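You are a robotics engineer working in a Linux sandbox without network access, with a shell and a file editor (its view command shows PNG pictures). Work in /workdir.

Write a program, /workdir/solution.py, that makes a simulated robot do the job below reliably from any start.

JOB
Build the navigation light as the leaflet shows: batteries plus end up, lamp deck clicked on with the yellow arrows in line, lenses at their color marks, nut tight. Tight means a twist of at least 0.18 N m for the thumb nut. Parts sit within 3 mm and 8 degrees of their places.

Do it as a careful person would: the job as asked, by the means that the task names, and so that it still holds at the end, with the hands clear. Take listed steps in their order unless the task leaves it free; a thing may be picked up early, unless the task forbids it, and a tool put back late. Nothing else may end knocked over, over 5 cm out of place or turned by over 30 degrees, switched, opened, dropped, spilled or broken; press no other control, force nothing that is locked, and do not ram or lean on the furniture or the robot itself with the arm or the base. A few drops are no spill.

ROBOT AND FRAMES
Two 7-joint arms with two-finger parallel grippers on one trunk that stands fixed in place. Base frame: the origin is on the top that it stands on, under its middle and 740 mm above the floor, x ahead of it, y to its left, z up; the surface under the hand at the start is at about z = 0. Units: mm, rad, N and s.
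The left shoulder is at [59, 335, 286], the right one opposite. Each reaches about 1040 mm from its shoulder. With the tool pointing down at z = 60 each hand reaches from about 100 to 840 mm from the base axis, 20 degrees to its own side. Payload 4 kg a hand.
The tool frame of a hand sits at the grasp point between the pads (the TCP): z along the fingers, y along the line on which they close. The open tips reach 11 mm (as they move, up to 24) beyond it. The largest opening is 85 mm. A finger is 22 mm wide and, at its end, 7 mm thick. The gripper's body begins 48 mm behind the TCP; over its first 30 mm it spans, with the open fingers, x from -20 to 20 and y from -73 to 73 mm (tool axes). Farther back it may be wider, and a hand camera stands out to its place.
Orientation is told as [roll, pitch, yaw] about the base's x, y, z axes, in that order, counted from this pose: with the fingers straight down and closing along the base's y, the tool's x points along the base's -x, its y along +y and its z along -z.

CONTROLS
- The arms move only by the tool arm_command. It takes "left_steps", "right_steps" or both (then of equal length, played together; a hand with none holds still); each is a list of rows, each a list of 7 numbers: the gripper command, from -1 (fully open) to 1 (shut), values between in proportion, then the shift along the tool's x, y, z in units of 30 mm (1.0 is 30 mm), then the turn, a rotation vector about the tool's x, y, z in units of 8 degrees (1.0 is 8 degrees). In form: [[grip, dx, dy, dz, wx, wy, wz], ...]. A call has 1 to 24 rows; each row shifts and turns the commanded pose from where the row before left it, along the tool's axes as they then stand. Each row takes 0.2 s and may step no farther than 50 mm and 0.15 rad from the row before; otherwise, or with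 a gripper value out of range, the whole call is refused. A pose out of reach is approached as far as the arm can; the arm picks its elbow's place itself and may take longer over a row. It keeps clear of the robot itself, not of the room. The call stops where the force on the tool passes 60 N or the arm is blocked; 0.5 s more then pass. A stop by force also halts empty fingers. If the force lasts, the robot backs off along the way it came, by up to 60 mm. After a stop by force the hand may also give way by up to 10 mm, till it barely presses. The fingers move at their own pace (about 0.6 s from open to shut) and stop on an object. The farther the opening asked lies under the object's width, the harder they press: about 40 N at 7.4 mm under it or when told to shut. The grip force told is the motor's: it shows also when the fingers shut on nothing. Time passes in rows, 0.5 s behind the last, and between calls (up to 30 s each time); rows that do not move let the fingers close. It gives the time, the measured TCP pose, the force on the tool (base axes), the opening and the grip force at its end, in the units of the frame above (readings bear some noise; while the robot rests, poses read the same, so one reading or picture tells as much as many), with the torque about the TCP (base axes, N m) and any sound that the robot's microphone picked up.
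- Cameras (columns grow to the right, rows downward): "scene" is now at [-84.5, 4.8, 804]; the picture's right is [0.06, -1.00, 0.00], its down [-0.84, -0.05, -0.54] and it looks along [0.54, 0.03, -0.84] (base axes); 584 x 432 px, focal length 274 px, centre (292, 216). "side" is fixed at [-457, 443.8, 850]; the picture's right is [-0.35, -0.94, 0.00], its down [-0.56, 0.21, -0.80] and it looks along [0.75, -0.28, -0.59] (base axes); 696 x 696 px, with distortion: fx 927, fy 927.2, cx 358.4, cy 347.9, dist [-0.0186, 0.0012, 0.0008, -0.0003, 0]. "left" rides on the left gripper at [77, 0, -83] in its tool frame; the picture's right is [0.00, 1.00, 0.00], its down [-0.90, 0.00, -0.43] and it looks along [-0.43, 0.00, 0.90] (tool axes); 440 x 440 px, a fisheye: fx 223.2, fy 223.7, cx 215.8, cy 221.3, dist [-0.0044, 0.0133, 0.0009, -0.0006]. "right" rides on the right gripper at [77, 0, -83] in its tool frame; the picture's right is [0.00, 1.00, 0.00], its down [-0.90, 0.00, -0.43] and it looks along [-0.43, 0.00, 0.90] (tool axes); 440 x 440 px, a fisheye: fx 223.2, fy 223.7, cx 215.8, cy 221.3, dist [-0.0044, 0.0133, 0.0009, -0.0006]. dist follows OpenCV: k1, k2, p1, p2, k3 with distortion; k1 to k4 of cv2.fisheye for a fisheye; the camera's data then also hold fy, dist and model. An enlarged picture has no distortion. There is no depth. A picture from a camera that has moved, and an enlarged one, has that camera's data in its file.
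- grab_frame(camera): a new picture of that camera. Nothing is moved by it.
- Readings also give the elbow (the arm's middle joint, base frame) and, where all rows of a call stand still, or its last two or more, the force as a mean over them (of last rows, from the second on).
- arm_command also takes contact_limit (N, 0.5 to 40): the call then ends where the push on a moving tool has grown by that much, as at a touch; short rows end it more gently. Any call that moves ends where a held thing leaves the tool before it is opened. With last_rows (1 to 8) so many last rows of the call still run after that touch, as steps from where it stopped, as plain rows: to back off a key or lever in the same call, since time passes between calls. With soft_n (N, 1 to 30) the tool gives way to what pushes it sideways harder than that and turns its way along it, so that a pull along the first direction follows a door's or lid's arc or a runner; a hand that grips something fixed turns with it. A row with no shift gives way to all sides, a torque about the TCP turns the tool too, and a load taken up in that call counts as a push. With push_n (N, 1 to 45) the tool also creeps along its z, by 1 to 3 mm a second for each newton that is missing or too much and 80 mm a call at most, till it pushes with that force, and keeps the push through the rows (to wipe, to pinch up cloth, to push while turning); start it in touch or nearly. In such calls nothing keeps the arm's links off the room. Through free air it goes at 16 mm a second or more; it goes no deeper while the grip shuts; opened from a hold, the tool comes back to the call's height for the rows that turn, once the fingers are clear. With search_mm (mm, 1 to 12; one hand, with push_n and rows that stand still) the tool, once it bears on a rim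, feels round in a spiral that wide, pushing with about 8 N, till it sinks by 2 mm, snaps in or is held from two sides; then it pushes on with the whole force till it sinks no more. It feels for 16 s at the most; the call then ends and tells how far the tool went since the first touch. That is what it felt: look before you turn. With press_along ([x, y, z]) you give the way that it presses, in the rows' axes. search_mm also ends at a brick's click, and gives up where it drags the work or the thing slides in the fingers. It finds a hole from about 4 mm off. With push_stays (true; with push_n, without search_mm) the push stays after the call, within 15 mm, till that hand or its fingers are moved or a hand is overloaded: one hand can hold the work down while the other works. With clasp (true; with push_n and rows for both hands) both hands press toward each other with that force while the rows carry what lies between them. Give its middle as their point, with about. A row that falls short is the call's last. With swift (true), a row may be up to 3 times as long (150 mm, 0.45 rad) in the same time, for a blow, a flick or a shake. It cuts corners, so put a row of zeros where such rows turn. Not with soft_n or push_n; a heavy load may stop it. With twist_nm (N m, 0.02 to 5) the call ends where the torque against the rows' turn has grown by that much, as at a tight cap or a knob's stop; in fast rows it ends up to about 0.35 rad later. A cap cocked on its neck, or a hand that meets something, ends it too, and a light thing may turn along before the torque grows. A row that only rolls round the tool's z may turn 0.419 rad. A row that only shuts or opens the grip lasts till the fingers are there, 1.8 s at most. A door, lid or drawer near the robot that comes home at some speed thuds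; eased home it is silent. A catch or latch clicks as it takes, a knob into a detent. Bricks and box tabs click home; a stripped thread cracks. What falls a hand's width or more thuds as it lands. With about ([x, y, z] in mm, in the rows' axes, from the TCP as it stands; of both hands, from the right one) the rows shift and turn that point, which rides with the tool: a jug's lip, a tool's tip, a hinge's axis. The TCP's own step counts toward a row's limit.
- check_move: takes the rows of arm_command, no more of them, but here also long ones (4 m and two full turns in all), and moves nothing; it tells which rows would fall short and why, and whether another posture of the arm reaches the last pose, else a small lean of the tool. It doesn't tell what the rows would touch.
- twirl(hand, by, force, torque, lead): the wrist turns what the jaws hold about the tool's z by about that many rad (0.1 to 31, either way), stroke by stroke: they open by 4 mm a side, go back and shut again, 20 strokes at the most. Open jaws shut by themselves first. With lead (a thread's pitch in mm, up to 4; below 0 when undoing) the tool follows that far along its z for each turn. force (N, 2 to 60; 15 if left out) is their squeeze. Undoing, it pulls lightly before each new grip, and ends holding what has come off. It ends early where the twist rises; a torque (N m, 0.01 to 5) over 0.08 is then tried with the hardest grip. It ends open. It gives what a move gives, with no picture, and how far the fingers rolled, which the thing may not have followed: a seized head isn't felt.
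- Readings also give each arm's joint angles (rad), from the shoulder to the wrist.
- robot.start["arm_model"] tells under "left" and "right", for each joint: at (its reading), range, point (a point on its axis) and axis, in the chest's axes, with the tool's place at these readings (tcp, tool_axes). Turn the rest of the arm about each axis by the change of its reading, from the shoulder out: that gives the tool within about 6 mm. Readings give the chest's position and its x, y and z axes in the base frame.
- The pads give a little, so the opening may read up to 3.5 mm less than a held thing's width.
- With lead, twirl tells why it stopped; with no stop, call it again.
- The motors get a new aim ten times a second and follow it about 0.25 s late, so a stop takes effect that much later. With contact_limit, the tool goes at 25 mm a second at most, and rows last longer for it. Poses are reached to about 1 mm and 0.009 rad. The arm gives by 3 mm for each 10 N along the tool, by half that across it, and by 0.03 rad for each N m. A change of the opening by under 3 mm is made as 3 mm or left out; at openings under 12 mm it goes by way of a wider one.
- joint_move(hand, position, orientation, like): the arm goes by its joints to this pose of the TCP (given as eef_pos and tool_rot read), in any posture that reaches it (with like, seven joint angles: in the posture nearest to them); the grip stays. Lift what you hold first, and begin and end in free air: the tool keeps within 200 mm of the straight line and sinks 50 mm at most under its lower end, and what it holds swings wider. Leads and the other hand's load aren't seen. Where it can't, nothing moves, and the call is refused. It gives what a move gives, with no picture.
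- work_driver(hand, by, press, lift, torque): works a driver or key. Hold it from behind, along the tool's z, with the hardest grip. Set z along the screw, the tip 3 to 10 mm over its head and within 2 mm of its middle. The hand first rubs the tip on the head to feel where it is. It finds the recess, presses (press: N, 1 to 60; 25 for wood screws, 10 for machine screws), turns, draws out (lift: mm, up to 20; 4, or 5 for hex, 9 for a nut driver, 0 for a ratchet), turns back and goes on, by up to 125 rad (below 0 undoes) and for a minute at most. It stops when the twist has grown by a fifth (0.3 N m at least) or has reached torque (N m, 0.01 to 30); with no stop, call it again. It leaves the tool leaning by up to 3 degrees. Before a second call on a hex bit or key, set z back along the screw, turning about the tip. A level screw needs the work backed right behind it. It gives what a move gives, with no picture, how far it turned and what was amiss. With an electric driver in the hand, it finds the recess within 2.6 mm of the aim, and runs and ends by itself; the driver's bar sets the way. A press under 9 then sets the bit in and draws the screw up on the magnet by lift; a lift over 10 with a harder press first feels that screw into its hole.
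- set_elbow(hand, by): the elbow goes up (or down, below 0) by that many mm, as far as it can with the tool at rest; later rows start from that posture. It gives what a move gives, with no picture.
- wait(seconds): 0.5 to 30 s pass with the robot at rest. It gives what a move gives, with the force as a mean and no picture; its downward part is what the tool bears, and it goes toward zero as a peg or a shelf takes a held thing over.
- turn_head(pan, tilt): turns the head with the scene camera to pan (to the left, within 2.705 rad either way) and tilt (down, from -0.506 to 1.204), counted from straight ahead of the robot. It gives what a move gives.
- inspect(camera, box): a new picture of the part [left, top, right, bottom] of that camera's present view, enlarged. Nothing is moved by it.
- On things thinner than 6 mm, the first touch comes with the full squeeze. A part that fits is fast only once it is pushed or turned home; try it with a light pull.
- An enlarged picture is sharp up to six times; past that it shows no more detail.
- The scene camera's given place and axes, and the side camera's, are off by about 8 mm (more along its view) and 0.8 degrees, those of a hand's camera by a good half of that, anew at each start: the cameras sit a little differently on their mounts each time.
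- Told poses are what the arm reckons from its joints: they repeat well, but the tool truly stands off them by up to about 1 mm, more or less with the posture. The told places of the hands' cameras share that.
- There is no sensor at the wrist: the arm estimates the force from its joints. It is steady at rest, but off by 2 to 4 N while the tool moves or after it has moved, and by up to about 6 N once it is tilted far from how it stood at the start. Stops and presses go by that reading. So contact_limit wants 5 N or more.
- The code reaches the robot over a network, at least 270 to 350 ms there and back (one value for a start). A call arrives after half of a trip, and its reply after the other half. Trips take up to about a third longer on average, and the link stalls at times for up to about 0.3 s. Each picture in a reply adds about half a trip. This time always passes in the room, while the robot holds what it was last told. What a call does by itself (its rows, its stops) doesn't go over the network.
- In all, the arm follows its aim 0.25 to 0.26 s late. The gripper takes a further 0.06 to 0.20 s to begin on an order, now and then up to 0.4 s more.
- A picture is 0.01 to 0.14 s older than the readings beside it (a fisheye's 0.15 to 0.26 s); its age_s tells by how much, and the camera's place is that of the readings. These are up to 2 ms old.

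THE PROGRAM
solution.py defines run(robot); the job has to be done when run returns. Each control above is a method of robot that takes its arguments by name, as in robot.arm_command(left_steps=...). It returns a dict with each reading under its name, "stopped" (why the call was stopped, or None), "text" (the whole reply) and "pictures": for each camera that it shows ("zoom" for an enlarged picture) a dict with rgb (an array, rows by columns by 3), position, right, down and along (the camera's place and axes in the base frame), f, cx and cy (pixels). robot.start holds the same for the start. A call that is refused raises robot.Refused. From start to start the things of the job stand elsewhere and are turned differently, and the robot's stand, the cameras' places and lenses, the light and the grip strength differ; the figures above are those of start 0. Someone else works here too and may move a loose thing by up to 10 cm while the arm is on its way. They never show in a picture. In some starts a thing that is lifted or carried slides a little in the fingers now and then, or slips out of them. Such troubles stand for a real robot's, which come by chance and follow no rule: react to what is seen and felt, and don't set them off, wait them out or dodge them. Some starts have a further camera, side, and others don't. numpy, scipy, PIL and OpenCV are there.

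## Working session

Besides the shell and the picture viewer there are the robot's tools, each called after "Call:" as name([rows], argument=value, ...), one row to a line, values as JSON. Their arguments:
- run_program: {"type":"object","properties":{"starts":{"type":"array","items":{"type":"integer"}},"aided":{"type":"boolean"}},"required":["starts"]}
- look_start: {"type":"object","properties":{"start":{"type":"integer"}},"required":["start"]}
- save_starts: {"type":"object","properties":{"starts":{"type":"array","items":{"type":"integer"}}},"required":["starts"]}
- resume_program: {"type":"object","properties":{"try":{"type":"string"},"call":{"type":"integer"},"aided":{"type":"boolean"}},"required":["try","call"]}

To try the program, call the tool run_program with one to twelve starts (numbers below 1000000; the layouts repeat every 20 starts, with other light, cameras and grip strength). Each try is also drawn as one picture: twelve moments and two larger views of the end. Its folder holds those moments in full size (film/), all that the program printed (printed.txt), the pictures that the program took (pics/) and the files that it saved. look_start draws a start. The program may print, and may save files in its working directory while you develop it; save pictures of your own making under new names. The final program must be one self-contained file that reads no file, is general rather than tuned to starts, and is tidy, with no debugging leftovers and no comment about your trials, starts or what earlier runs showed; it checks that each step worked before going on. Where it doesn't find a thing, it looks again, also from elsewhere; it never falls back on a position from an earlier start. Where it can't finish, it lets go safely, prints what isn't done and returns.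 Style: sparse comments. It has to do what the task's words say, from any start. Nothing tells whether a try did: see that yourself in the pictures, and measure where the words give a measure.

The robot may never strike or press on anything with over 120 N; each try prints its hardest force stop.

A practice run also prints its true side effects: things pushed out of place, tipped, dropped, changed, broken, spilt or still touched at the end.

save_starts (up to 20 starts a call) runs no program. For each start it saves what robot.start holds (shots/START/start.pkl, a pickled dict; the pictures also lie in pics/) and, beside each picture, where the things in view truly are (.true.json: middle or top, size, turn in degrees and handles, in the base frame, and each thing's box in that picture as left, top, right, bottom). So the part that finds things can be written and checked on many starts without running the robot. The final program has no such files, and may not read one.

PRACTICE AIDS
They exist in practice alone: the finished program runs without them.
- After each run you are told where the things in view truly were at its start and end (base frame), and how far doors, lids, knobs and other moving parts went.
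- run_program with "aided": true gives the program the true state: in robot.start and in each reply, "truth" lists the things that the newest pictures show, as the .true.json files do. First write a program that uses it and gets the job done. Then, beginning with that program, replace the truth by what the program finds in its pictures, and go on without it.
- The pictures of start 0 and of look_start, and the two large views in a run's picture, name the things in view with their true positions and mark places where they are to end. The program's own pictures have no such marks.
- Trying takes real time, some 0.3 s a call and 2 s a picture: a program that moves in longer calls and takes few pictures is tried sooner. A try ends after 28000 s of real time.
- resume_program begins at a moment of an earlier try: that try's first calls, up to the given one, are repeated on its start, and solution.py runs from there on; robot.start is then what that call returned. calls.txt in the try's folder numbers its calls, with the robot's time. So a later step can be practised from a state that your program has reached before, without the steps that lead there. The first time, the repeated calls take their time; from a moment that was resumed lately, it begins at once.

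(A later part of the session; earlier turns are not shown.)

```bash
cd /workdir && cat src/e_rig.py src/f_bench.py
```

```text
# ---------------------------------------------------------------- moving and looking

PARK = np.array([0, -0.1, 0, 1.15, 0, 1.3, 0])
LENS = shift(77, 0, -83) @ turn(y=-0.445) @ turn(z=np.pi / 2)


class Plan:
    def __init__(self, hand, index, cost, postures):
        self.hand, self.index, self.cost, self.postures = hand, index, cost, postures


class Rig:
    """The robot: its readings, its cameras and moves that keep clear of the room and the parts."""

    def __init__(self, robot):
        self.robot = robot
        self.state = dict(robot.start)
        chest = np.array(self.state["chest position"])
        self.arms = {hand: Arm(self.state["arm_model"][hand], chest) for hand in HANDS}
        self.room = Room()
        self.parts = []
        self.aim = {hand: self.pose(hand) for hand in HANDS}
        self.opening = {hand: 85.0 for hand in HANDS}
        self.frames = dict(robot.start["pictures"])
        self.mounts = {camera: np.eye(4) for camera in HANDS + ("scene",)}
        self.tints = {}
        self.heard = []

    def call(self, control, **arguments):
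        try:
            reply = getattr(self.robot, control)(**arguments)
        except self.robot.Refused as refusal:
            note("REFUSED", control, refusal)  # dbg
            raise Setback(f"{control} was refused: {refusal}")
        self.state.update(reply)
        self.heard += [line for line in reply["text"].splitlines() if line.startswith("heard")]
        note_call(self, control, arguments, reply)  # dbg
        for part in filter(None, map(self.held, HANDS)):
            part.pose = self.pose(part.hand) @ part.in_hand
            if self.width(part.hand) < 1.5 or "left the tool" in (reply.get("stopped") or ""):
                self.aim[part.hand] = self.pose(part.hand)
                part.lose()
                raise Setback(f"the {part.name} slipped out of the hand")
        return reply

    def pose(self, hand):
        pose = shift(*self.state[hand + "_eef_pos"])
        pose[:3, :3] = Rotation.from_euler("xyz", self.state[hand + "_tool_rot"]).as_matrix()
        return pose @ DOWN

    def joints(self, hand):
        return np.array(self.state[hand + "_joint angles"])

    def width(self, hand):
        return self.state[hand + "_grip_width"]

    def force(self, hand):
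        return np.array(self.state[hand + "_ft_force"])

    def held(self, hand):
        return next((part for part in self.parts if part.hand == hand), None)

    def rows(self, hand, rows, **options):
        """Plays rows of (shift, turn) in the tool's axes."""
        grip = float(np.clip(1 - self.opening[hand] / 42.5, -1, 1))
        steps = [[grip, *(row[:3] / 30).tolist(), *(row[3:] / (8 * DEG)).tolist()] for row in np.array(rows, float)]
        for first in range(0, len(steps), 24):
            reply = self.call("arm_command", **{hand + "_steps": steps[first:first + 24]}, **options)
            if reply["stopped"]:
                break
        for row in np.array(rows, float):
            self.aim[hand] = self.aim[hand] @ shift(*row[:3]) @ turn(*row[3:])
        distance, angle = difference(self.aim[hand], self.pose(hand))
        if reply["stopped"] or "push_n" in options or distance > 4 or angle > 0.04:
            self.aim[hand] = self.pose(hand)
        return reply

    def glide(self, hand, goal, step=30.0, **options):
        """Moves in a straight line; tells whether nothing stopped it."""
        rest = inverse(self.aim[hand]) @ goal
        spin = Rotation.from_matrix(rest[:3, :3]).as_rotvec()
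        count = int(max(np.linalg.norm(rest[:3, 3]) / step, np.linalg.norm(spin) / 0.1)) + 1
        rows = [np.r_[rest[:3, 3] / count @ turn(*spin * i / count)[:3, :3], spin / count] for i in range(count)]
        return not self.rows(hand, rows, **options)["stopped"]

    def grip(self, hand, opening):
        self.opening[hand] = opening
        self.rows(hand, [np.zeros(6)])
        return self.width(hand)

    def rest(self):
        self.call("wait", seconds=0.5)

    def body(self, hand, opening=None):
        part = self.held(hand)
        if opening is None:
            opening = self.width(hand)
        if part is None:
            return hand_balls(opening)
        return np.vstack([hand_balls(opening), part.shape.placed_balls(part.in_hand)])

    def gap(self, hand, q, body, skip=(), other=None):
        """The clearance of each posture. The other arm is taken as it stands, or as given."""
        centres, radii = self.arms[hand].balls(q, body)
        far = OTHER[hand]
        far_q = self.joints(far) if other is None else other
        far_centres, far_radii = self.arms[far].balls(far_q[None], hand_balls(self.width(far)))
        fixed = np.vstack([self.room.trunk, self.arms[far].column, np.c_[far_centres[0], far_radii]])
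        column = self.arms[hand].column
        gaps = [ball_gap(centres, radii, fixed[:, :3], fixed[:, 3]),
                ball_gap(centres[:, 14:], radii[14:], column[:, :3], column[:, 3]),
                ball_gap(centres[:, 21:], radii[21:], centres[:, :8], radii[:8]),
                self.room.gap(centres[:, 2:], radii[2:]) - 5,
                ((centres[..., 2] - radii) * np.where(radii > 12, 2, 30))[:, :16 + len(hand_balls(0))].min(1)]
        things = [part.balls for part in self.parts if part.pose is not None and not part.hand and part not in skip]
        if things:
            things = np.vstack(things)
            gaps.append(2 * ball_gap(centres[:, 14:], radii[14:], things[:, :3], things[:, 3]))
        return np.min(gaps, axis=0)

    def plans(self, hand, tracks, costs=0.0, opening=None, skip=(), other=None):
        """Rates tracks, which are equally long lists of tool poses; gives the feasible ones, the best first."""
        arm, tracks = self.arms[hand], np.array(tracks)
        costs = np.broadcast_to(costs, len(tracks))
        body = self.body(hand, opening)
        if other is None:
            other = self.joints(OTHER[hand]) if self.held(OTHER[hand]) else PARK
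        found = []
        for swivel in (0.0, 0.7, -0.7):
            extra = costs + 1.5 * abs(swivel)
            index = np.flatnonzero(extra < min([plan.cost for plan in found], default=np.inf))
            q, postures, worst = None, np.zeros(tracks.shape[:2] + (7,)), np.zeros(len(tracks))
            for k in reversed(range(tracks.shape[1])):
                if len(index) == 0:
                    break
                before = arm.seed(tracks[index, k], swivel) if q is None else q
                after, slack = arm.solve(tracks[index, k], before)
                good = slack > 0.04
                if q is not None:
                    good &= np.abs(after - before).max(1) < 2
                index, q, slack = index[good], after[good], slack[good]
                gap = np.concatenate([self.gap(hand, q[i:i + 64], body, skip, other) for i in range(0, len(q), 64)] or [[]])
                postures[index, k] = q
                worst[index] = np.maximum(worst[index], 2 * np.maximum(1 - slack / 0.25, 0) ** 2
                                          + 3 * np.maximum(1 - gap / 30, 0) ** 2)
                index, q = index[gap > 0], q[gap > 0]
            for i in index:
                way = 0.2 * np.abs(postures[i, 0] - self.joints(hand)).max()
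                found.append(Plan(hand, i, extra[i] + worst[i] + way, postures[i]))
        return sorted(found, key=lambda plan: plan.cost)

    def passable(self, hand, start, end, skip):
        q = start + np.linspace(0, 1, int(np.abs(end - start).max() / 0.04) + 3)[:, None] * (end - start)
        tcp = self.arms[hand].chain(q)[2][:, :3, 3]
        line = tcp[-1] - tcp[0]
        along = np.clip((tcp - tcp[0]) @ line / max(line @ line, 1), 0, 1)
        if np.linalg.norm(tcp - tcp[0] - along[:, None] * line, axis=1).max() > 170:
            return False
        lower_end = tcp[[0, -1], 2].min()
        if tcp[:, 2].min() < lower_end - (12 if lower_end < 220 else 35):
            return False
        gap = self.gap(hand, q, self.body(hand), skip)
        away = np.linalg.norm(tcp[:, None] - tcp[[0, -1]], axis=2)
        return bool(np.all(gap >= np.minimum(20, (gap[[0, -1]] - 3 + 0.1 * away).min(1))))

    def route(self, hand, goal, skip):
        arm, start = self.arms[hand], self.joints(hand)
        if self.passable(hand, start, goal, skip):
            return [goal]
        stops = []
        for q in (start, goal, (start + goal) / 2):
            pose = arm.chain(q[None])[2][0]
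            moved = np.array([shift(x, y, z) @ pose for x, y in ((0, 0), (70, 0), (-70, 0), (0, 70), (0, -70))
                              for z in (0, 60, 140, 260) if x or y or z])
            raised, slack = arm.solve(moved, np.tile(q, (len(moved), 1)))
            stops += list(raised[slack > 0.04])
            stops += [np.r_[swing, PARK[1:6], q[6]] for swing in (0, q[0] / 2, q[0])]
        stops = np.array(stops)
        nodes = np.vstack([start, goal, stops[self.gap(hand, stops, self.body(hand), skip) > 8]])
        length = np.abs(nodes[:, None] - nodes).max(2) + 0.4
        checked = set()
        for _ in range(400):
            cost, after = length[:, 1].copy(), np.ones(len(nodes), int)
            cost[1] = 0
            for _ in range(4):
                after, cost = np.argmin(length + cost, 1), np.r_[(length + cost).min(1)]
                cost[1] = 0
            if not np.isfinite(cost[0]):
                break
            path = [0]
            while path[-1] != 1 and len(path) < 8:
                path.append(after[path[-1]])
            for a, b in zip(path, path[1:]):
                if (a, b) not in checked and not self.passable(hand, nodes[a], nodes[b], skip):
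                    length[a, b] = length[b, a] = np.inf
                    break
                checked.add((a, b))
            else:
                return list(nodes[path[1:]])
        raise Setback(f"the {hand} arm finds no clear way")

    def travel(self, hand, goal, skip=()):
        """Goes to a posture by the joints."""
        for q in self.route(hand, goal, skip):
            pose = self.arms[hand].chain(q[None])[2][0]
            angles = Rotation.from_matrix((pose @ DOWN)[:3, :3]).as_euler("xyz")
            reply = self.call("joint_move", hand=hand, position=pose[:3, 3].tolist(), orientation=angles.tolist(),
                              like=q.tolist())
            self.aim[hand] = self.pose(hand)
            if reply["stopped"] or difference(pose, self.pose(hand))[0] > 10:
                raise Setback(f"the {hand} arm was stopped on its way")

    def park(self, hand):
        now = self.joints(hand)
        if np.abs(now - PARK)[:6].max() > 0.15:
            self.travel(hand, np.r_[PARK[:6], np.clip(now[6], -2.0, 2.0)])

    def start(self, plan, skip=()):
        """Goes to the first pose of a plan, with the other arm out of the way unless it is at work."""
        if not self.held(OTHER[plan.hand]):
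            self.park(OTHER[plan.hand])
        self.travel(plan.hand, plan.postures[0], skip)

    def picture(self, camera, centre, reach):
        """An enlarged picture of what lies within reach of centre."""
        frame = self.frames[camera]
        height, width = frame["rgb"].shape[:2]
        told = camera_pose(frame) if camera == "scene" else self.pose(camera) @ LENS
        x, y, z = apply(inverse(told @ self.mounts[camera]), centre)
        distance = np.linalg.norm([x, y, z])
        scale = 1 / z if camera == "scene" else np.arctan2(np.hypot(x, y), z) / max(np.hypot(x, y), 1e-6)
        half = np.clip(frame["f"] * np.arctan(reach / distance), height / 12 + 1, 0.26 * height)
        half = np.array([half * width / height, half])
        middle = np.clip(frame["f"] * scale * np.array([x, y]) + (frame["cx"], frame["cy"]), half, (width, height) - half)
        reply = self.call("inspect", camera=camera, box=[int(v) for v in np.r_[middle - half, middle + half]])
        return self.view(camera, reply["pictures"]["zoom"])

    def view(self, camera, frame):
        if camera not in self.tints:
            self.tints[camera] = table_tint(frame["rgb"])
        bodies = [(TRUNK, np.eye(4))]
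        if self.room.leaflet is not None:
            bodies.append((LEAFLET, self.room.leaflet @ turn(x=np.pi / 2)))
        if camera in HANDS:
            bodies.append((finger_solids(self.width(camera)), self.pose(camera)))
        view = View(frame, self.mounts[camera], self.tints[camera], bodies)
        view.camera = camera
        view.tag = f"{CALLS[0]:03d}_{camera}"  # dbg
        keep(self, view, frame)  # dbg
        return view


# ---------------------------------------------------------------- keeping track of the parts

MOUNT_SPREAD = np.array([5, 5, 5, 0.012, 0.012, 0.012])


class Part:
    """A loose thing. In a hand, in_hand is its pose in the tool frame and width the opening that it keeps."""

    def __init__(self, shape):
        self.shape, self.name = shape, shape.name
        self.pose = self.hand = self.in_hand = self.width = None
        self.exact = False

    def lose(self):
        self.hand, self.exact = None, False
        self.pose = shift(*self.middle[:2]) @ self.shape.rests[0]

    @property
    def middle(self):
        return apply(self.pose, self.shape.centre)

    @property
    def body(self):
        return self.shape.shown(self.pose), self.pose

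    @property
    def balls(self):
        return self.shape.placed_balls(self.pose)

    @property
    def top(self):
        return apply(self.pose, self.shape.hull)[:, 2].max()


class Bench(Rig):
    """The robot with its map of the table."""

    def __init__(self, robot):
        super().__init__(robot)
        self.parts = [Part(shape) for shape in SHAPES for _ in range(shape.count)]
        self.base = next(part for part in self.parts if part.shape is BASE)

    def others(self, but=None):
        return [part for part in self.parts if part is not but and part.pose is not None]

    def bodies(self, but):
        """The parts that may hide, or stand behind, the one that is looked at."""
        return [part.body for part in self.others(but) if part.hand
                or (part.exact and np.linalg.norm(part.middle - but.middle) < 110 + part.shape.size)]

    def take_stock(self, views, wanted, lost=None):
        """Enters in the map those of the wanted parts that the views show, and gives them. The lost one may lie anyhow."""
        found = [(score, shape, pose, view) for view in views for shape in dict.fromkeys(part.shape for part in wanted)
                 for score, pose in detect(view, shape, lost is not None and shape is lost.shape)]
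        fixed = [part for part in self.others() if part not in wanted or (part is self.base and part.shape is not BASE)]
        seen = []
        for score, shape, pose, view in sorted(found, key=lambda item: -item[0]):
            eye, middle = view.pose[:3, 3], apply(pose, shape.centre)
            free = [part for part in wanted if part.shape is shape and part not in seen]
            outside = np.any(middle[:2] < self.room.low) or np.any(middle[:2] > self.room.high)
            if not free or score < (0.6 if outside else 0.47):
                continue
            known = [part for part in seen + fixed if part not in free]
            rays = unit(apply(pose, shape.hull[::5]) * 0.7 + middle * 0.3 - eye)
            if np.isfinite(cast([part.body for part in known], eye, rays)[0]).mean() > 0.55 or any(
                    np.linalg.norm((part.middle - middle)[:2]) < 0.4 * min(part.shape.size + shape.size, 100)
                    for part in known if not part.hand):
                continue
            part = min(free, key=lambda part: 45 if part.pose is None else np.linalg.norm(part.middle - middle))
            note(f"   seen {shape.name} {score:.2f} {P4(pose)} was {P4(part.pose)}")  # dbg
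            part.pose, part.exact = pose, False
            seen.append(part)
            self.room.admit(middle)
        show(views[len(views) // 3], seen, "stock")  # dbg
        return seen

    def survey(self, lost=None):
        """Looks over the table from the head."""
        for hand in HANDS:
            if not self.held(hand):
                self.park(hand)
        self.call("turn_head", pan=0.0, tilt=1.1)
        self.frames["scene"] = self.call("grab_frame", camera="scene")["pictures"]["scene"]
        if "scene" not in self.tints:
            self.picture("scene", (330, 0, 0), 250)
        if self.room.leaflet is None:
            self.room.leaflet = find_leaflet(self.view("scene", self.frames["scene"]))
            note("leaflet", P4(self.room.leaflet))  # dbg
        tiles = [(x, y, 0) for x in (110, 290, 490, 730) for y in (-400, -135, 135, 400)]
        return self.take_stock([self.picture("scene", tile, 150) for tile in tiles],
                               [part for part in self.parts if not part.hand], lost)

    def correct_survey(self, offset):
        """Shifts what only the head has seen by the error of its camera."""
        move, told = shift(*offset[:2]), camera_pose(self.frames["scene"])
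        self.mounts["scene"] = inverse(told) @ move @ told @ self.mounts["scene"]
        for part in self.others():
            if not part.exact:
                part.pose = move @ part.pose
        if self.room.leaflet is not None:
            self.room.leaflet = move @ self.room.leaflet

    def vantage(self, hand, point, height, yaws=circle(12), leans=(0, 25 * DEG), aside=50):
        """Plans for looking down at a point."""
        options = [(yaw, side, lean) for yaw in yaws for lean in leans for side in (circle(4) if lean else [0])]
        tracks = [[shift(*point) @ turn(z=yaw + side) @ turn(y=lean) @ turn(z=-side) @ DOWN @ shift(-aside, 0, -height)]
                  for yaw, side, lean in options]
        return self.plans(hand, tracks, np.array([8 * lean ** 2 for _, _, lean in options]))

    def idle(self, hand):
        return 0.8 * (np.abs(self.joints(OTHER[hand]) - PARK)[:6].max() > 0.15)

    def look_down(self, point, hands):
        """Brings a hand's camera high over a point; gives that hand, or None."""
        for plan in sorted((plan for hand in hands for plan in self.vantage(hand, point, 250, aside=-10)[:2]),
                           key=lambda plan: plan.cost + self.idle(plan.hand)):
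            try:
                self.start(plan)
            except Setback:
                continue
            return plan.hand
        return None

    def search(self, part, near=None):
        """Looks for a part: near its last place, then from the head, then all over the table."""
        note("search", part.name, near)  # dbg
        part.pose = None
        hands = [hand for hand in HANDS if self.held(hand)] or HANDS
        places = [(x, y) for x in (300, 500, 110, 700) for y in (390, 130, -130, -390)]
        for place in [near] * (near is not None) + [None] + places:
            if place is None:
                self.survey(part)
            else:
                hand = self.look_down(np.r_[place[:2], 0], hands)
                if hand:
                    self.take_stock([self.picture(hand, np.r_[place[:2], 0], 190)], [part], part)
            if part.pose is not None:
                return
        raise Setback(f"the {part.name} is nowhere to be seen")

    def measure(self, part, hand, margin=14):
        """Refines the place of a part that rests on the table from a close picture; gives that picture, or None."""
        shape, others = part.shape, self.bodies(part)
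        view = self.picture(hand, part.middle, min(shape.size, 60) + margin)

        def refined(pose, reach=2.7):
            pose, quality = fit(shape.shown(pose), pose, [view], reach=reach, others=others, frame=shift(*apply(pose, shape.centre)))
            return rate(view, shape, pose, quality, others), pose

        guesses = [refined(part.pose)] + [refined(part.pose, 8)] * (not part.exact)
        if max(score for score, _ in guesses) < 0.72:
            guesses += [refined(part.pose, 12)] + [found for found in detect(view, shape, True, others)
                                                   if np.linalg.norm(apply(found[1], shape.centre) - part.middle) < 15 + margin]
        score, pose = max(guesses, key=lambda guess: guess[0])
        if any(solid.mark for solid in shape.shown(pose)):
            spun = max((pose @ turn(z=spin) for spin in circle(60)), key=lambda spun: view.marks(shape, spun, others))
            if view.marks(shape, spun, others) > max(view.marks(shape, pose, others), 0) + 0.4:
                score, pose = refined(spun)
            score *= view.marks(shape, pose, others) > -0.3
        note(f"   measure {part.name} {score:.2f} {P4(pose)} was {P4(part.pose)} {TRUE(self, part)}")  # dbg
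        if score > 0.5:
            part.pose, part.exact = pose, True
        show(view, [part], "measure", others)  # dbg
        return view if score > 0.5 else None

    def calibrate(self, hand):
        """Finds how the camera sits on its hand, from several views of the bare base; tells whether they agree."""
        base, views = self.base, []
        for yaw, height, aside in ((0, 190, 50), (80, 70, 10), (170, 60, 70), (260, 110, 20), (310, 150, 130)):
            yaws = (yaw + np.array([0, -25, 25, -50, 50])) * DEG
            plans = self.vantage(hand, base.middle, height, yaws, (0, 20 * DEG, 40 * DEG), aside)
            if not plans:
                continue
            self.start(plans[0])
            if views:
                views.append(self.picture(hand, base.middle, 68))
                continue
            if not self.take_stock([self.picture(hand, base.middle, 150)], [base]):
                self.search(base, base.middle)
                return False
            views.append(self.measure(base, hand))
            if views[0] is None:
                return False
        if len(views) < 3:
            return False
        pose, quality = fit(BASE.solids, base.pose, views, reach=12, mount_spread=MOUNT_SPREAD)
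        fits = [fit(BASE.solids, pose, [view], reach=1.8) for view in views]
        note(f"calibrated {hand} q{quality:.2f} {P4(pose)} {[(round(difference(p, pose)[0], 2), round(q, 2)) for p, q in fits]} {views[0].mount[:3, 3]} {Rotation.from_matrix(views[0].mount[:3, :3]).as_rotvec() * 1000}".replace("np.float64", ""))  # dbg
        if any(difference(alone, pose)[0] > 1.2 or share < 0.6 * quality for alone, share in fits) or quality < 0.35:
            for view in views: base.pose = pose; show(view, [base], "cal")  # dbg
            return False
        self.mounts[hand], base.pose = views[0].mount, pose
        return True
```

```bash
cd /workdir && cat src/g_hands.py
```

```text
# ---------------------------------------------------------------- picking up and putting down

STANDOFF = 85
TIGHT = np.array([0.4, 0.3, 0.6, 0.006, 0.02, 0.015])
LOOSE = np.array([5, 0.4, 5, 0.01, 0.2, 0.1])


class Grasp:
    """The tool's pose on a part: fingertips at a level, closing along y of place, leaning about their lower corner."""

    def __init__(self, level, width, lean=0, flip=False, cost=0.0, edge=7.0, place=np.eye(4)):
        self.width, self.opening, self.cost = width, min(width + 18, 84), cost + abs(lean) / 25
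        corner = place @ shift(edge, 0, level + 3.5) @ turn(y=lean * DEG) @ shift(-7)
        self.pose = corner @ DOWN @ shift(z=3.5 - tip_reach(width)) @ turn(z=np.pi * flip)


def leaning(level, width, leans, **more):
    return [Grasp(level, width, lean, flip, **more) for lean in leans for flip in (False, True)]


def wall(radius, side, bearing=0):
    return turn(z=bearing * DEG) @ shift(radius) @ turn(z=side * np.pi / 2)


def building_grasps(shape):
    """The grasps in which a part is built in. A battery is held near the pads' edge, to clear its neighbours."""
    if shape is DECK:
        return [Grasp(50.8, 9, cost=0.4 * (1 + np.cos(spin)), place=turn(z=spin)) for spin in circle(18)]
    if shape in LENSES:
        return [Grasp(24, 5.5, cost=abs(bearing) / 25, place=wall(24.85, side, bearing))
                for bearing in (0, -20, 20) for side in (-1, 1)]
    if shape is SEAL:
        return [Grasp(2.5, 7, place=wall(25.6, side)) for side in (-1, 1)]
    if shape is BATTERY:
        return leaning(35, 14, [0], place=shift(6))
    return [Grasp(*{LAMP: (7, 17.5), LID: (8.3, 22), NUT: (5.5, 25.5)}[shape])]


def shifting_grasps(shape):
    """The grasps in which a part is moved or turned over on the table."""
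    if shape in LENSES:
        return building_grasps(shape) + [grasp for side in (-1, 1) for grasp in leaning(20, 5.5, (18, 35), place=wall(24.85, side))]
    if shape is SEAL:
        return [grasp for side in (-1, 1) for grasp in leaning(1.2, 7, (0, 6), place=wall(25.6, side))]
    if shape is BASE:
        return [grasp for spin in circle(12) for grasp in leaning(26, 50, (0, 15, 30), place=turn(z=spin))]
    return {BATTERY: leaning(30, 14, (0, 18, 33, 45)) + leaning(12, 14, (135,), edge=-7),
            DECK: leaning(51, 9, (0, 20)) + leaning(10, 61, (30, 42, 54, 66, 78, 90), edge=-2),
            LAMP: leaning(2, 17.5, (0, 20, 35, 45)),
            LID: leaning(8.3, 22, (0, 15, 30), edge=5),
            NUT: leaning(2, 25.5, (0, 20, 35, 45))}[shape]


def spins(pose, free=True):
    """A pose, and if it is free to spin about its axis, the others that are as good."""
    if not free:
        return [pose]
    return [pose @ turn(z=heading(pose[2, :2]) * (abs(pose[2, 2]) < 0.9) + spin) for spin in circle(18)]


def spun_like(pose, like):
    relative = pose[:3, :3].T @ like[:3, :3]
    return pose @ turn(z=np.arctan2(relative[1, 0] - relative[0, 1], relative[0, 0] + relative[1, 1]))


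def is_round(shape, building):
    return shape in (BATTERY, SEAL, LAMP, LID, NUT) or (shape is DECK and not building)


class Move:
    """A way to take a part with one hand and bring it to a goal, on the light (building) or on the table."""

    def __init__(self, grasp, tool, pick, goal, cost, building):
        self.hand, self.grasp, self.tool, self.pick = pick.hand, grasp, tool, pick
        self.goal, self.cost, self.building = goal, cost, building


class Hands(Bench):
    """Takes parts from the table and sets them down."""

    def rise(self, part, pose):
        """How far a part is lifted from a pose to pass over the others."""
        hull = apply(pose, part.shape.hull)
        tops = [other.top for other in self.others(part) if np.linalg.norm((other.middle - hull.mean(0))[:2]) < 170]
        return max(max(tops + [50]) + 22 - hull[:, 2].min(), 25)

    def reachable(self, hand, tools, track, costs, opening, skip):
        usable = [i for i, tool in enumerate(tools) if tool[2, 2] < -0.25 and abs(tool[2, 1]) < 0.56]
        if not usable:
            return []
        costs = np.broadcast_to(costs, len(tools))[usable] + [3 * tools[i][2, 1] ** 2 for i in usable]
        plans = self.plans(hand, [track(tools[i]) for i in usable], costs, opening, skip)
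        for plan in plans:
            plan.index = usable[plan.index]
        return plans

    def picks(self, part, building):
        """The best way to each grasp, as {(hand, grasp): (tool pose, plan)}."""
        grasps = building_grasps(part.shape) if building else shifting_grasps(part.shape)
        poses, rise, best = spins(part.pose, is_round(part.shape, building)), self.rise(part, part.pose), {}
        for hand in HANDS:
            for opening in sorted({grasp.opening for grasp in grasps}):
                options = [(grasp, pose @ grasp.pose) for grasp in grasps if grasp.opening == opening for pose in poses]
                for plan in self.reachable(hand, [tool for _, tool in options],
                                           lambda tool: [tool @ shift(z=-STANDOFF), tool @ shift(z=-30), tool, shift(z=rise) @ tool],
                                           [grasp.cost + self.idle(hand) for grasp, _ in options], opening, [part]):
                    best.setdefault((hand, options[plan.index][0]), (options[plan.index][1], plan))
        return best

    def landings(self, hand, part, width, options, building, costs=0.0):
        """Plans for options of (goal of the part, tool's pose on the part)."""
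        rise = self.rise(part, options[0][0])

        def track(tool):
            if building:
                return [shift(z=rise) @ tool @ shift(-45 - min(part.shape.size, 32)), shift(z=rise) @ tool, tool]
            return [shift(z=rise) @ tool, tool, tool @ shift(z=-60)]

        return self.reachable(hand, [goal @ on_part for goal, on_part in options], track, costs, width + 8,
                              [part] + [self.base] * building)

    def free_to_spin(self, part, building):
        return is_round(part.shape, building) and not (building and part.shape is BATTERY)

    def best_move(self, part, picks, goals, building):
        moves = []
        for hand, width in dict.fromkeys((hand, grasp.width) for hand, grasp in picks):
            options = [(pose, grasp, goal) for picker, grasp in picks if (picker, grasp.width) == (hand, width)
                       for goal in goals for pose in spins(goal, self.free_to_spin(part, building))]
            costs = [picks[hand, grasp][1].cost for _, grasp, _ in options]
            if min(costs) < min([move.cost for move in moves], default=np.inf):
                for plan in self.landings(hand, part, width, [(pose, grasp.pose) for pose, grasp, _ in options], building, costs)[:1]:
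                    _, grasp, goal = options[plan.index]
                    moves.append(Move(grasp, *picks[hand, grasp], goal, plan.cost, building))
        return min(moves, key=lambda move: move.cost, default=None)

    def free_spots(self, part):
        """Places with room round them that both arms reach well, the best first."""
        spots = np.array([(x, y, 0) for x in range(220, 560, 15) for y in range(-300, 301, 15)], float)
        balls = np.vstack([other.balls for other in self.others(part)])
        room = (np.linalg.norm(spots[:, None, :2] - balls[:, :2], axis=2) - balls[:, 3]).min(1) - part.shape.size
        room = np.minimum(room, self.room.gap(spots[:, None] + (0, 0, 60), np.zeros(1)) - 90)
        merit = np.minimum(room, 60) - 0.15 * np.linalg.norm(spots - (340, 0, 0), axis=1)
        kept = []
        for i in np.argsort(-merit):
            if room[i] > 10 and all(np.linalg.norm(spots[i] - spot) > 60 for spot in kept):
                kept.append(spots[i])
        return kept[:8]

    def table_goals(self, part, spot, rest):
        if part is self.base:
            return [shift(*spot) @ turn(z=heading(part.pose[:, 0]) + yaw) for yaw in (0, -0.3, 0.3)]
        return [shift(*spot) @ turn(z=yaw) @ rest for yaw in (circle(12) if part.shape in LENSES or 0.1 < tilt(rest) < 3 else [0])]

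    def shifting_move(self, part):
        """A move that leaves the part upright, or nearer to it, on a free spot."""
        picks, spots = self.picks(part, False), self.free_spots(part)
        tipped = [DECK.resting(turn(y=20 * DEG))] * (part.shape is DECK)
        for rest in sorted(part.shape.rests + tipped, key=tilt):
            if tilt(rest) > tilt(part.pose) + 0.3:
                break
            moves = []
            for k, spot in enumerate(spots):
                move = self.best_move(part, picks, self.table_goals(part, spot, rest), False)
                if move:
                    move.cost += 0.4 * k
                    moves.append(move)
                    if len(moves) == 3:
                        break
            if moves:
                return min(moves, key=lambda move: move.cost)
        return None

    def pick(self, part, choose):
        """Looks at a part and takes it, by the move that choose gives."""
        for _ in range(7):
            if part.pose is None:
                self.search(part)
            move = choose()
            if move is None:
                raise Setback(f"no hand reaches the {part.name}")
            hand, standoff = move.hand, move.tool @ shift(z=-STANDOFF)
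            note(f"pick {part.name} {hand} {move.building} cost {move.cost:.2f} tool {P4(move.tool @ DOWN)} goal {P4(move.goal)}")  # dbg
            distance, angle = difference(standoff, self.pose(hand))
            if distance < 45 and angle < 0.5 and np.abs(move.pick.postures[0] - self.joints(hand)).max() < 0.6:
                self.opening[hand] = move.grasp.opening
                self.glide(hand, standoff)
            else:
                self.start(move.pick)
                self.grip(hand, move.grasp.opening)
            if not self.measure(part, hand, 26):
                self.search(part, part.middle)
                continue
            if is_round(part.shape, move.building):
                part.pose = spun_like(part.pose, move.tool @ inverse(move.grasp.pose))
            tool = part.pose @ move.grasp.pose
            distance, angle = difference(tool, move.tool)
            if distance < 14 and angle < 0.3:
                self.take(part, hand, tool, move.grasp)
                return move
        raise Setback(f"the {part.name} does not keep its place")

    def approach(self, hand, goal, way, **options):
        """Moves to a pose over the last stretch way, making up for what the arm lags across it."""
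        if not self.glide(hand, shift(*-way) @ goal, step=18):
            return False
        lag = (self.pose(hand) - goal)[:3, 3]
        lag -= unit(way) * (lag @ unit(way))
        return self.glide(hand, shift(*-np.clip(lag, -1, 1)) @ goal, step=5, **options)

    def hover(self, hand, goal, tolerance):
        """Comes down to a pose in free air, again if need be, till what the arm lags is made up for."""
        aim = goal
        for _ in range(5):
            self.glide(hand, shift(z=6) @ aim, step=18)
            self.glide(hand, aim, step=4)
            miss = (goal - self.pose(hand))[:3, 3]
            if np.linalg.norm(miss[:2]) < tolerance:
                break
            aim = shift(*0.8 * np.clip(miss, -1.5, 1.5)) @ aim

    def take(self, part, hand, tool, grasp):
        if not self.approach(hand, tool, 32 * tool[:3, 2], contact_limit=9) and difference(tool, self.pose(hand))[0] > 2:
            self.glide(hand, self.pose(hand) @ shift(z=-STANDOFF))
            raise Setback(f"the fingers met something over the {part.name}")
        width = self.grip(hand, 0.0)
        if abs(width - grasp.width + 0.7) > 3:
            self.grip(hand, grasp.opening)
            self.glide(hand, self.aim[hand] @ shift(z=-STANDOFF))
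            raise Setback(f"the fingers missed the {part.name}")
        off_centre = (inverse(self.pose(hand)) @ tool)[1, 3]
        part.hand, part.width = hand, width
        part.in_hand = shift(y=-off_centre) @ inverse(self.pose(hand)) @ part.pose
        self.glide(hand, shift(z=self.rise(part, part.pose)) @ self.aim[hand], step=20)

    def check_grip(self, part):
        """Measures how a part sits in the fingers; gives the share of its edges that were found."""
        hand, shape = part.hand, part.shape
        view, tool, others = self.picture(hand, part.middle, shape.size + 14), self.pose(hand), self.bodies(part)
        frame = tool @ shift(z=tip_reach(self.width(hand)) - 6)
        pose, quality = fit(shape.shown(part.pose), part.pose, [view], TIGHT, 1.2, others, frame)
        loose, loose_quality = fit(shape.shown(part.pose), part.pose, [view], LOOSE, 5.5, others, frame)
        note(f"   grip {part.name} q{quality:.2f} {REL(frame, part.pose, pose)} loose q{loose_quality:.2f} {REL(frame, part.pose, loose)} {TRUE(self, part)}")  # dbg
        if loose_quality > quality + 0.1:
            pose, quality = loose, loose_quality
        if quality > 0.3:
            part.pose, part.in_hand = pose, inverse(tool) @ pose
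        show(view, [part], "grip", others)  # dbg
        return quality

    def carry(self, part, goal, building):
        """Brings a held part over its goal."""
        hand = part.hand
        options = [(pose, inverse(part.in_hand)) for pose in spins(goal, self.free_to_spin(part, building))]
        part.hand = None
        plans = self.landings(hand, part, part.width, options, building)
        part.hand = hand
        if not plans:
            raise Setback(f"the {part.name} cannot be brought to its place")
        self.start(plans[0])

    def release(self, part, back=60.0):
        hand = part.hand
        part.hand = None
        self.grip(hand, np.clip(part.width + (7 if part.width < 20 else 14), 12.2, 85))
        self.glide(hand, self.aim[hand] @ shift(z=-back), step=15)

    def set_down(self, part, goal):
        hand = part.hand
        self.carry(part, goal, False)
        self.check_grip(part)
        if is_round(part.shape, False):
            goal = spun_like(goal, part.pose)
        tool = goal @ inverse(part.in_hand)
        self.glide(hand, shift(z=12) @ tool, step=18)
        self.glide(hand, shift(z=-1) @ tool, step=3, contact_limit=6)
        self.release(part)
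        part.pose, part.exact = goal if tilt(goal) > 0.5 else shift(*goal[:2, 3]) @ turn(z=heading(goal[:2, 0])), False
```

```bash
cd /workdir && cat src/h_job.py; cat dev/dbg.py dev/v.py mk.py dev/ed.py
```

```text
# ---------------------------------------------------------------- the job

ORDER = [BATTERY] * 4 + [SEAL, DECK, LAMP, *LENSES, LID, NUT]
BEARINGS = dict(zip(LENSES, (np.pi, -0.982, 0.982)))
# Heights of a part's bottom in its seat and where it first meets the light, over the base's or else the deck's bottom.
ON_BASE = {BATTERY: (18, 44), SEAL: (24.2, 44), DECK: (32, 44)}
ON_DECK = {LAMP: (49.6, 104), **dict.fromkeys(LENSES, (42.9, 49.6)), LID: (74, 104), NUT: (90, 104)}
LEVELS = {**ON_BASE, **ON_DECK}


class Job(Hands):
    def __init__(self, robot):
        super().__init__(robot)
        self.built = []

    def seats(self, shape):
        """Where a part may go, in the frame of the light's base."""
        if shape is BATTERY:
            taken = [seat[:2, 3] for _, seat in self.built]
            return [shift(*hole, ON_BASE[shape][0]) @ turn(z=heading(hole)) for hole in HOLES
                    if all(np.linalg.norm(hole - other) > 7 for other in taken)]
        if shape in ON_BASE:
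            return [shift(z=ON_BASE[shape][0])]
        return [dict(self.built)[DECK] @ shift(z=ON_DECK[shape][0]) @ turn(z=BEARINGS.get(shape, 0))]

    def prepare(self):
        """Finds the parts and sets the hands' cameras right."""
        for hand in HANDS:
            self.glide(hand, shift(z=430 - self.pose(hand)[2, 3]) @ self.pose(hand), step=45)
        self.survey()
        if self.base.pose is None:
            self.search(self.base)
        surveyed = self.base.middle
        for hand in HANDS:
            if not any(self.calibrate(hand) for _ in range(3)):
                raise Setback(f"the {hand} hand's camera could not be set right")
            if hand == HANDS[0] and np.linalg.norm(self.base.middle - surveyed) < 40:
                self.correct_survey(self.base.middle - surveyed)
        for part in self.parts:
            if part.pose is None and part.shape is not BLOCK:
                self.search(part)

    def choose(self, part):
        """The move that builds a part in, or else one that brings it nearer to that."""
        move = None
        if tilt(part.pose) < 0.3:
            goals = [self.base.pose @ seat for seat in self.seats(part.shape)]
            move = self.best_move(part, self.picks(part, True), goals, True)
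        return move or self.shifting_move(part)

    def sight(self, hand):
        """Measures where the light stands; tells whether that is about where it was thought to be."""
        base, before = self.base, self.base.pose
        view = self.measure(base, hand)
        if view is None and not self.take_stock([self.picture(hand, base.middle, 200)], [base]):
            self.search(base, base.middle)
            return None
        distance, angle = difference(before, base.pose)
        return view if distance < 12 and angle < 0.2 else None

    def height(self, part, goal):
        """How far a held part is above its goal."""
        return ((self.pose(part.hand) @ part.in_hand) - goal)[2, 3]

    def push(self, hand, force, **options):
        return self.rows(hand, np.zeros((4, 6)), push_n=force, **options)

    def line_up(self, part, seat):
        """Brings a held part over its seat; gives its goal."""
        for _ in range(4):
            self.carry(part, self.base.pose @ seat, True)
            if self.sight(part.hand):
                break
        else:
            raise Setback("the base does not keep its place")
        if self.check_grip(part) < 0.3:
            raise Setback(f"the {part.name} has shifted in the fingers")
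        goal = self.base.pose @ seat
        if self.free_to_spin(part, True):
            goal = spun_like(goal, part.pose)
        self.glide(part.hand, shift(z=self.height(part, goal)) @ goal @ inverse(part.in_hand), step=20)
        return goal

    def lower(self, part, goal):
        """Lets a held part down into its seat, feeling for it if need be; gives the height that is left."""
        hand, tool = part.hand, goal @ inverse(part.in_hand)
        bottom, entry = LEVELS[part.shape]
        self.hover(hand, shift(z=entry - bottom + 4) @ tool, 0.45)
        self.glide(hand, shift(z=-self.height(part, goal) - 1) @ self.aim[hand], step=5, contact_limit=7)
        note(f"   {part.name} height {self.height(part, goal):.1f} off {((self.pose(hand) @ part.in_hand) - goal)[:2, 3]}")  # dbg
        if part.shape is not NUT:
            self.push(hand, 10)
            note(f"   {part.name} height {self.height(part, goal):.1f} off {((self.pose(hand) @ part.in_hand) - goal)[:2, 3]}")  # dbg
            if self.height(part, goal) > 4:
                self.push(hand, 10, search_mm=2.5)
                note(f"   {part.name} height {self.height(part, goal):.1f} off {((self.pose(hand) @ part.in_hand) - goal)[:2, 3]}")  # dbg
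        return self.height(part, goal)

    def drop_seal(self, part, goal):
        """No finger fits between the ring and the batteries, so it is let go just over them."""
        hand = part.hand
        self.hover(hand, shift(z=self.base.top - 1 - goal[2, 3]) @ goal @ inverse(part.in_hand), 0.3)
        self.release(part, 20)
        self.press_seal(hand)

    def press_seal(self, hand):
        tool = spun_like(self.base.pose, self.pose(hand) @ inverse(DOWN)) @ DOWN @ shift(z=-tip_reach(53))
        self.opening[hand] = 53
        self.glide(hand, shift(z=80) @ tool)
        show(self.picture(hand, apply(self.base.pose, (0, 0, 35)), 45), [], "seal"); note("   seal", [(t['centre'], t['tilt']) for t in self.state.get('truth', []) if 'seal' in t['name'] or 'base' in t['name']])  # dbg
        self.hover(hand, shift(z=60) @ tool, 0.45)
        self.glide(hand, shift(z=-28.5) @ self.aim[hand], step=5, contact_limit=10)
        note("   seal pressed to", self.pose(hand)[2, 3] - tip_reach(53))  # dbg
        self.glide(hand, shift(z=90) @ tool, step=15)

    def click_deck(self, part, goal):
        self.heard.clear()
        self.lower(part, goal)
        for force in (22, 34, 45):
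            if not self.heard:
                self.push(part.hand, force)
                note(f"   {part.name} height {self.height(part, goal):.1f} {self.heard}")  # dbg

    def screw_nut(self, part, goal):
        hand = part.hand
        self.lower(part, goal)
        part.hand = None
        for _ in range(4):
            reply = self.call("twirl", hand=hand, by=25, lead=1.0, force=15)
            self.aim[hand] = self.pose(hand)
            show(self.picture(hand, apply(goal, (0, 0, 5)), 45), [], "nut"); note("   nut", [(t['centre'], t['yaw']) for t in self.state.get('truth', []) if 'nut' in t['name'] or 'base' in t['name'] or 'lid' in t['name']])  # dbg
            if "twist" in reply["text"]:
                break

    def insert(self, part, seat):
        hand, shape = part.hand, part.shape
        goal = self.line_up(part, seat)
        if shape is SEAL:
            return self.drop_seal(part, goal)
        if shape is NUT:
            return self.screw_nut(part, goal)
        if shape is DECK:
            self.click_deck(part, goal)
        else:
            self.lower(part, goal)
        self.release(part, 65)

    def confirm(self, part, seat, hand):
        self.sight(hand)
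        shape, goal = part.shape, self.base.pose @ seat
        view = self.picture(hand, apply(goal, shape.centre), shape.size + 14)
        pose, quality = fit(shape.solids, goal, [view], np.array([2, 2, 3, 0.03, 0.03, 0.1]), 4, [self.base.body])
        part.pose = pose
        note(f"   confirm {part.name} q{quality:.2f} {P4(inverse(goal) @ pose)} {TRUE(self, part)}")  # dbg
        show(view, [part], "confirm", [self.base.body])  # dbg

    def build_in(self, shape):
        for _ in range(6):
            part = min((part for part in self.parts if part.shape is shape),
                       key=lambda part: np.inf if part.pose is None else np.linalg.norm(part.middle - self.base.middle))
            try:
                move = self.pick(part, lambda: self.choose(part))
                if not move.building:
                    self.set_down(part, move.goal)
                    continue
                seat = min(self.seats(shape), key=lambda seat: difference(self.base.pose @ seat, move.goal)[0])
                self.insert(part, seat)
            except Setback as setback:
                note("SETBACK", setback)  # dbg
                if part.hand:
                    raise
                continue
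            self.confirm(part, seat, move.hand)
            self.parts.remove(part)
            self.built.append((shape, seat))
            self.base.shape = BASE.joined(self.built)
            return
        raise Setback("gave up")


def run(robot):
    warnings.simplefilter("ignore")
    job = Job(robot)
    job.prepare() if not RESUME else restore(job)  # dbg
    for shape in ORDER[len(job.built):STOP]:
        save(job)  # dbg
        job.build_in(shape)
    save(job)  # dbg


import time as _time
_T0=_time.time()
np.set_printoptions(precision=2,suppress=True,linewidth=200)
def note(*a):
    with open('log.txt','a') as f: print(*a,file=f)
def P4(T):
    return 'None' if T is None else '(%.1f %.1f %.1f|y%.1f t%.1f)'%(*T[:3,3],heading(T[:3,0])/DEG,tilt(T)/DEG)
def REL(frame,a,b):
    d=inverse(frame)@b@inverse(a)@frame
    return '[%.1f %.1f %.1f|%.1f %.1f %.1f]'%(*d[:3,3],*Rotation.from_matrix(d[:3,:3]).as_rotvec()/DEG)
def TRUE(rig,part):
    tr=[t for t in rig.state.get('truth') or [] if t['name'].replace('light ','').replace(' segment','') in part.name]
    if not tr: return ''
    t=min(tr,key=lambda t:np.linalg.norm(part.middle-t['centre']))
    return f"TRUE d{np.round(part.middle-t['centre'],1)} y{t['yaw']} t{t['tilt']}"
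CALLS=[0]
def note_call(rig,control,a,r):
    CALLS[0]+=1
    if control in('inspect','grab_frame','turn_head'): return
    h=a.get('hand') or ('left' if 'left_steps' in a else 'right' if 'right_steps' in a else getattr(rig,'_h','right')); rig._h=h
    t=rig.state
    extra=[l for l in r['text'].split('\n') if not l.startswith(('left_','right_','chest','head','clock','left joints','right joints','stopped in','truth'))]
    o={k:v for k,v in a.items() if k not in('left_steps','right_steps','hand','position','orientation','like')}
    note(f"  #{CALLS[0]} [{t['clock']}] {control[:5]} {h[0]} {o or ''} p{t[h+'_eef_pos']} r{t[h+'_tool_rot']} F{t[h+'_ft_force']} Tz{t[h+'_torque'][2]} w{t[h+'_grip_width']}/{t[h+'_grip_force']}",'STOP:'+r['stopped'][:110] if r['stopped'] else '',' | '.join(extra)[:400])
def show(view,parts,what,others=()):
    s=1.5
    im=cv2.resize(np.ascontiguousarray(view.rgb[...,::-1]),None,fx=s,fy=s,interpolation=cv2.INTER_CUBIC)
    for p in parts:
        if p.pose is None: continue
        P,nr,off,st,idl=view.edges(*p.body,[o for o in others if o[1] is not p.pose],.8)
        for u,o,w in zip(view.project(P),off,st/np.maximum(idl,1e-3)):
            cv2.circle(im,tuple(int(x) for x in np.round(((u+.5)*s-.5)*8)),9,(255,255,0) if w>.4 and abs(o)<1.5 else (255,0,255),-1,cv2.LINE_AA,3)
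    cv2.imwrite(f'o{view.tag}_{what}.jpg',im)
import pickle as _pickle, base64 as _b64
def save(job):
    d=dict(parts=[(p.name,p.pose,p.exact) for p in job.parts],built=[(s.name,seat) for s,seat in job.built],mounts=job.mounts,tints=job.tints,
           room=(job.room.low,job.room.high,job.room.leaflet),opening=job.opening,aim=job.aim,calls=CALLS[0],model=MODEL0[0],
           frames={k:{kk:(vv.shape if kk=='rgb' else vv) for kk,vv in f.items()} for k,f in job.frames.items()})
    _pickle.dump(d,open(f'state_{CALLS[0]:03d}.pkl','wb')); note('STATE',CALLS[0],len(job.built))
MODEL0=[None]
_init=Rig.__init__
def _patched(self,robot):
    if RESUME:
        d=_pickle.loads(_b64.b64decode(RESUME)); robot.start['arm_model']=d['model']; robot.start.setdefault('pictures',{})
    MODEL0[0]=robot.start['arm_model']; _init(self,robot)
Rig.__init__=_patched
def restore(job):
    d=_pickle.loads(_b64.b64decode(RESUME)); by={s.name:s for s in SHAPES}
    job.parts=[]
    for n,pose,sh in d['parts']:
        p=Part(by[n]); p.pose,p.exact=pose,sh; job.parts.append(p)
        if n=='base': job.base=p
    job.built=[(by[n],seat) for n,seat in d['built']]
    if job.built: job.base.shape=BASE.joined(job.built)
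    job.mounts,job.tints,job.opening,job.aim=d['mounts'],d['tints'],d['opening'],d['aim']; CALLS[0]=d['calls']
    job.room.low,job.room.high,job.room.leaflet=d['room']
    job.frames={k:{kk:(np.zeros(vv,'u1') if kk=='rgb' else vv) for kk,vv in f.items()} for k,f in d['frames'].items()}
def keep(rig,view,frame):
    c=view.camera
    _pickle.dump(dict(frame={**frame,'rgb':cv2.imencode('.png',frame['rgb'])[1]},mount=view.mount,tint=rig.tints[c],tool=rig.pose(c) if c in HANDS else None,width=rig.width(c) if c in HANDS else None,
        parts=[(p.name,p.pose,p.exact,p.hand) for p in rig.parts],built=[(s.name,x) for s,x in getattr(rig,'built',[])],leaflet=rig.room.leaflet),open(f'v{view.tag}.pkl','wb'))
import sys,json,glob,time; sys.path.insert(0,'/workdir'); import mont
for f in ('a_base','b_arm','c_shape','d_vision'): exec(compile(open(f'/workdir/src/{f}.py').read(),f'/workdir/src/{f}.py','exec'))
np.set_printoptions(precision=2,suppress=True,linewidth=170)
def frame(fn):
    c=json.load(open(fn[:-3]+'json')); c['rgb']=cv2.imread(fn)[...,::-1].copy(); return c
def M(m): return shift(*m[:3])@turn(*-np.array(m[3:])/1000)
ML=M([-2.79,-2.8,-2.89,-1.49,6.0,-1.3]); MR=M([2.78,-4.68,-3.86,11.82,-2.03,1.88])
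def draw(view,items,s=2,others=()):
    im=cv2.resize(view.rgb[...,::-1].copy(),None,fx=s,fy=s,interpolation=cv2.INTER_CUBIC)
    for solids,pose,txt in items:
        P,nr,off,st,idl=view.edges(solids,pose,others,.8)
        uv=view.project(P)
        for u,o,w in zip(uv,off,st/np.maximum(idl,1e-3)):
            cv2.circle(im,tuple(np.round(((u+.5)*s-.5)*8).astype(int)),10,(255,255,0) if w>.4 and abs(o)<1.5 else (255,0,255),-1,cv2.LINE_AA,3)
        if txt and len(uv): cv2.putText(im,txt,tuple((uv.min(0)*s).astype(int)),0,.6,(0,255,255),2)
    return im
import pickle
BY={s.name:s for s in SHAPES}
def load(fn):
    d=pickle.load(open(glob.glob('/workdir/runs/'+fn)[0],'rb')); fr=d['frame']; fr['rgb']=cv2.imdecode(fr['rgb'],1)
    bodies=[(TRUNK,np.eye(4))]+([(LEAFLET,d['leaflet']@turn(x=np.pi/2))] if d['leaflet'] is not None else [])+([(finger_solids(d['width']),d['tool'])] if d['tool'] is not None else [])
    v=View(fr,d['mount'],d['tint'],bodies); v.d=d; v.poses={n:p for n,p,_,_ in d['parts']}; v.built=[(BY[n],x) for n,x in d['built']]; v.light=BASE.joined(v.built) if v.built else BASE
    return v
#!/usr/bin/env python3
# mk.py [stop N] [resume state.pkl] [extra file] | final
import sys,glob,base64,py_compile,re
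a=sys.argv[1:]; src=''.join(open(f).read() for f in sorted(glob.glob('/workdir/src/[a-h]_*.py')))
if a==['final']:
    src=''.join(l for l in src.splitlines(True) if not l.rstrip().endswith('# dbg'))
else:
    o=dict(zip(a[::2],a[1::2]))
    src+=open('/workdir/dev/dbg.py').read()+f"\nSTOP={o.get('stop')}\nRESUME={base64.b64encode(open(o['resume'],'rb').read()) if 'resume' in o else None!r}\n"
    if 'extra' in o: src+=open(o['extra']).read()
open('/workdir/solution.py','w').write(src); py_compile.compile('/workdir/solution.py',doraise=True)
def sub(f,a,b):
    f='/workdir/src/'+f; s=open(f).read(); assert s.count(a)==1,(f,a,s.count(a)); open(f,'w').write(s.replace(a,b))
def between(f,a,b,new):
    f='/workdir/src/'+f; s=open(f).read(); assert s.count(a)==1,(f,a,s.count(a)); i=s.index(a); j=s.index(b,i) if b else len(s); open(f,'w').write(s[:i]+new+s[j:])
A,B,C,D,E,F,G,H='a_base.py b_arm.py c_shape.py d_vision.py e_rig.py f_bench.py g_hands.py h_job.py'.split()
```

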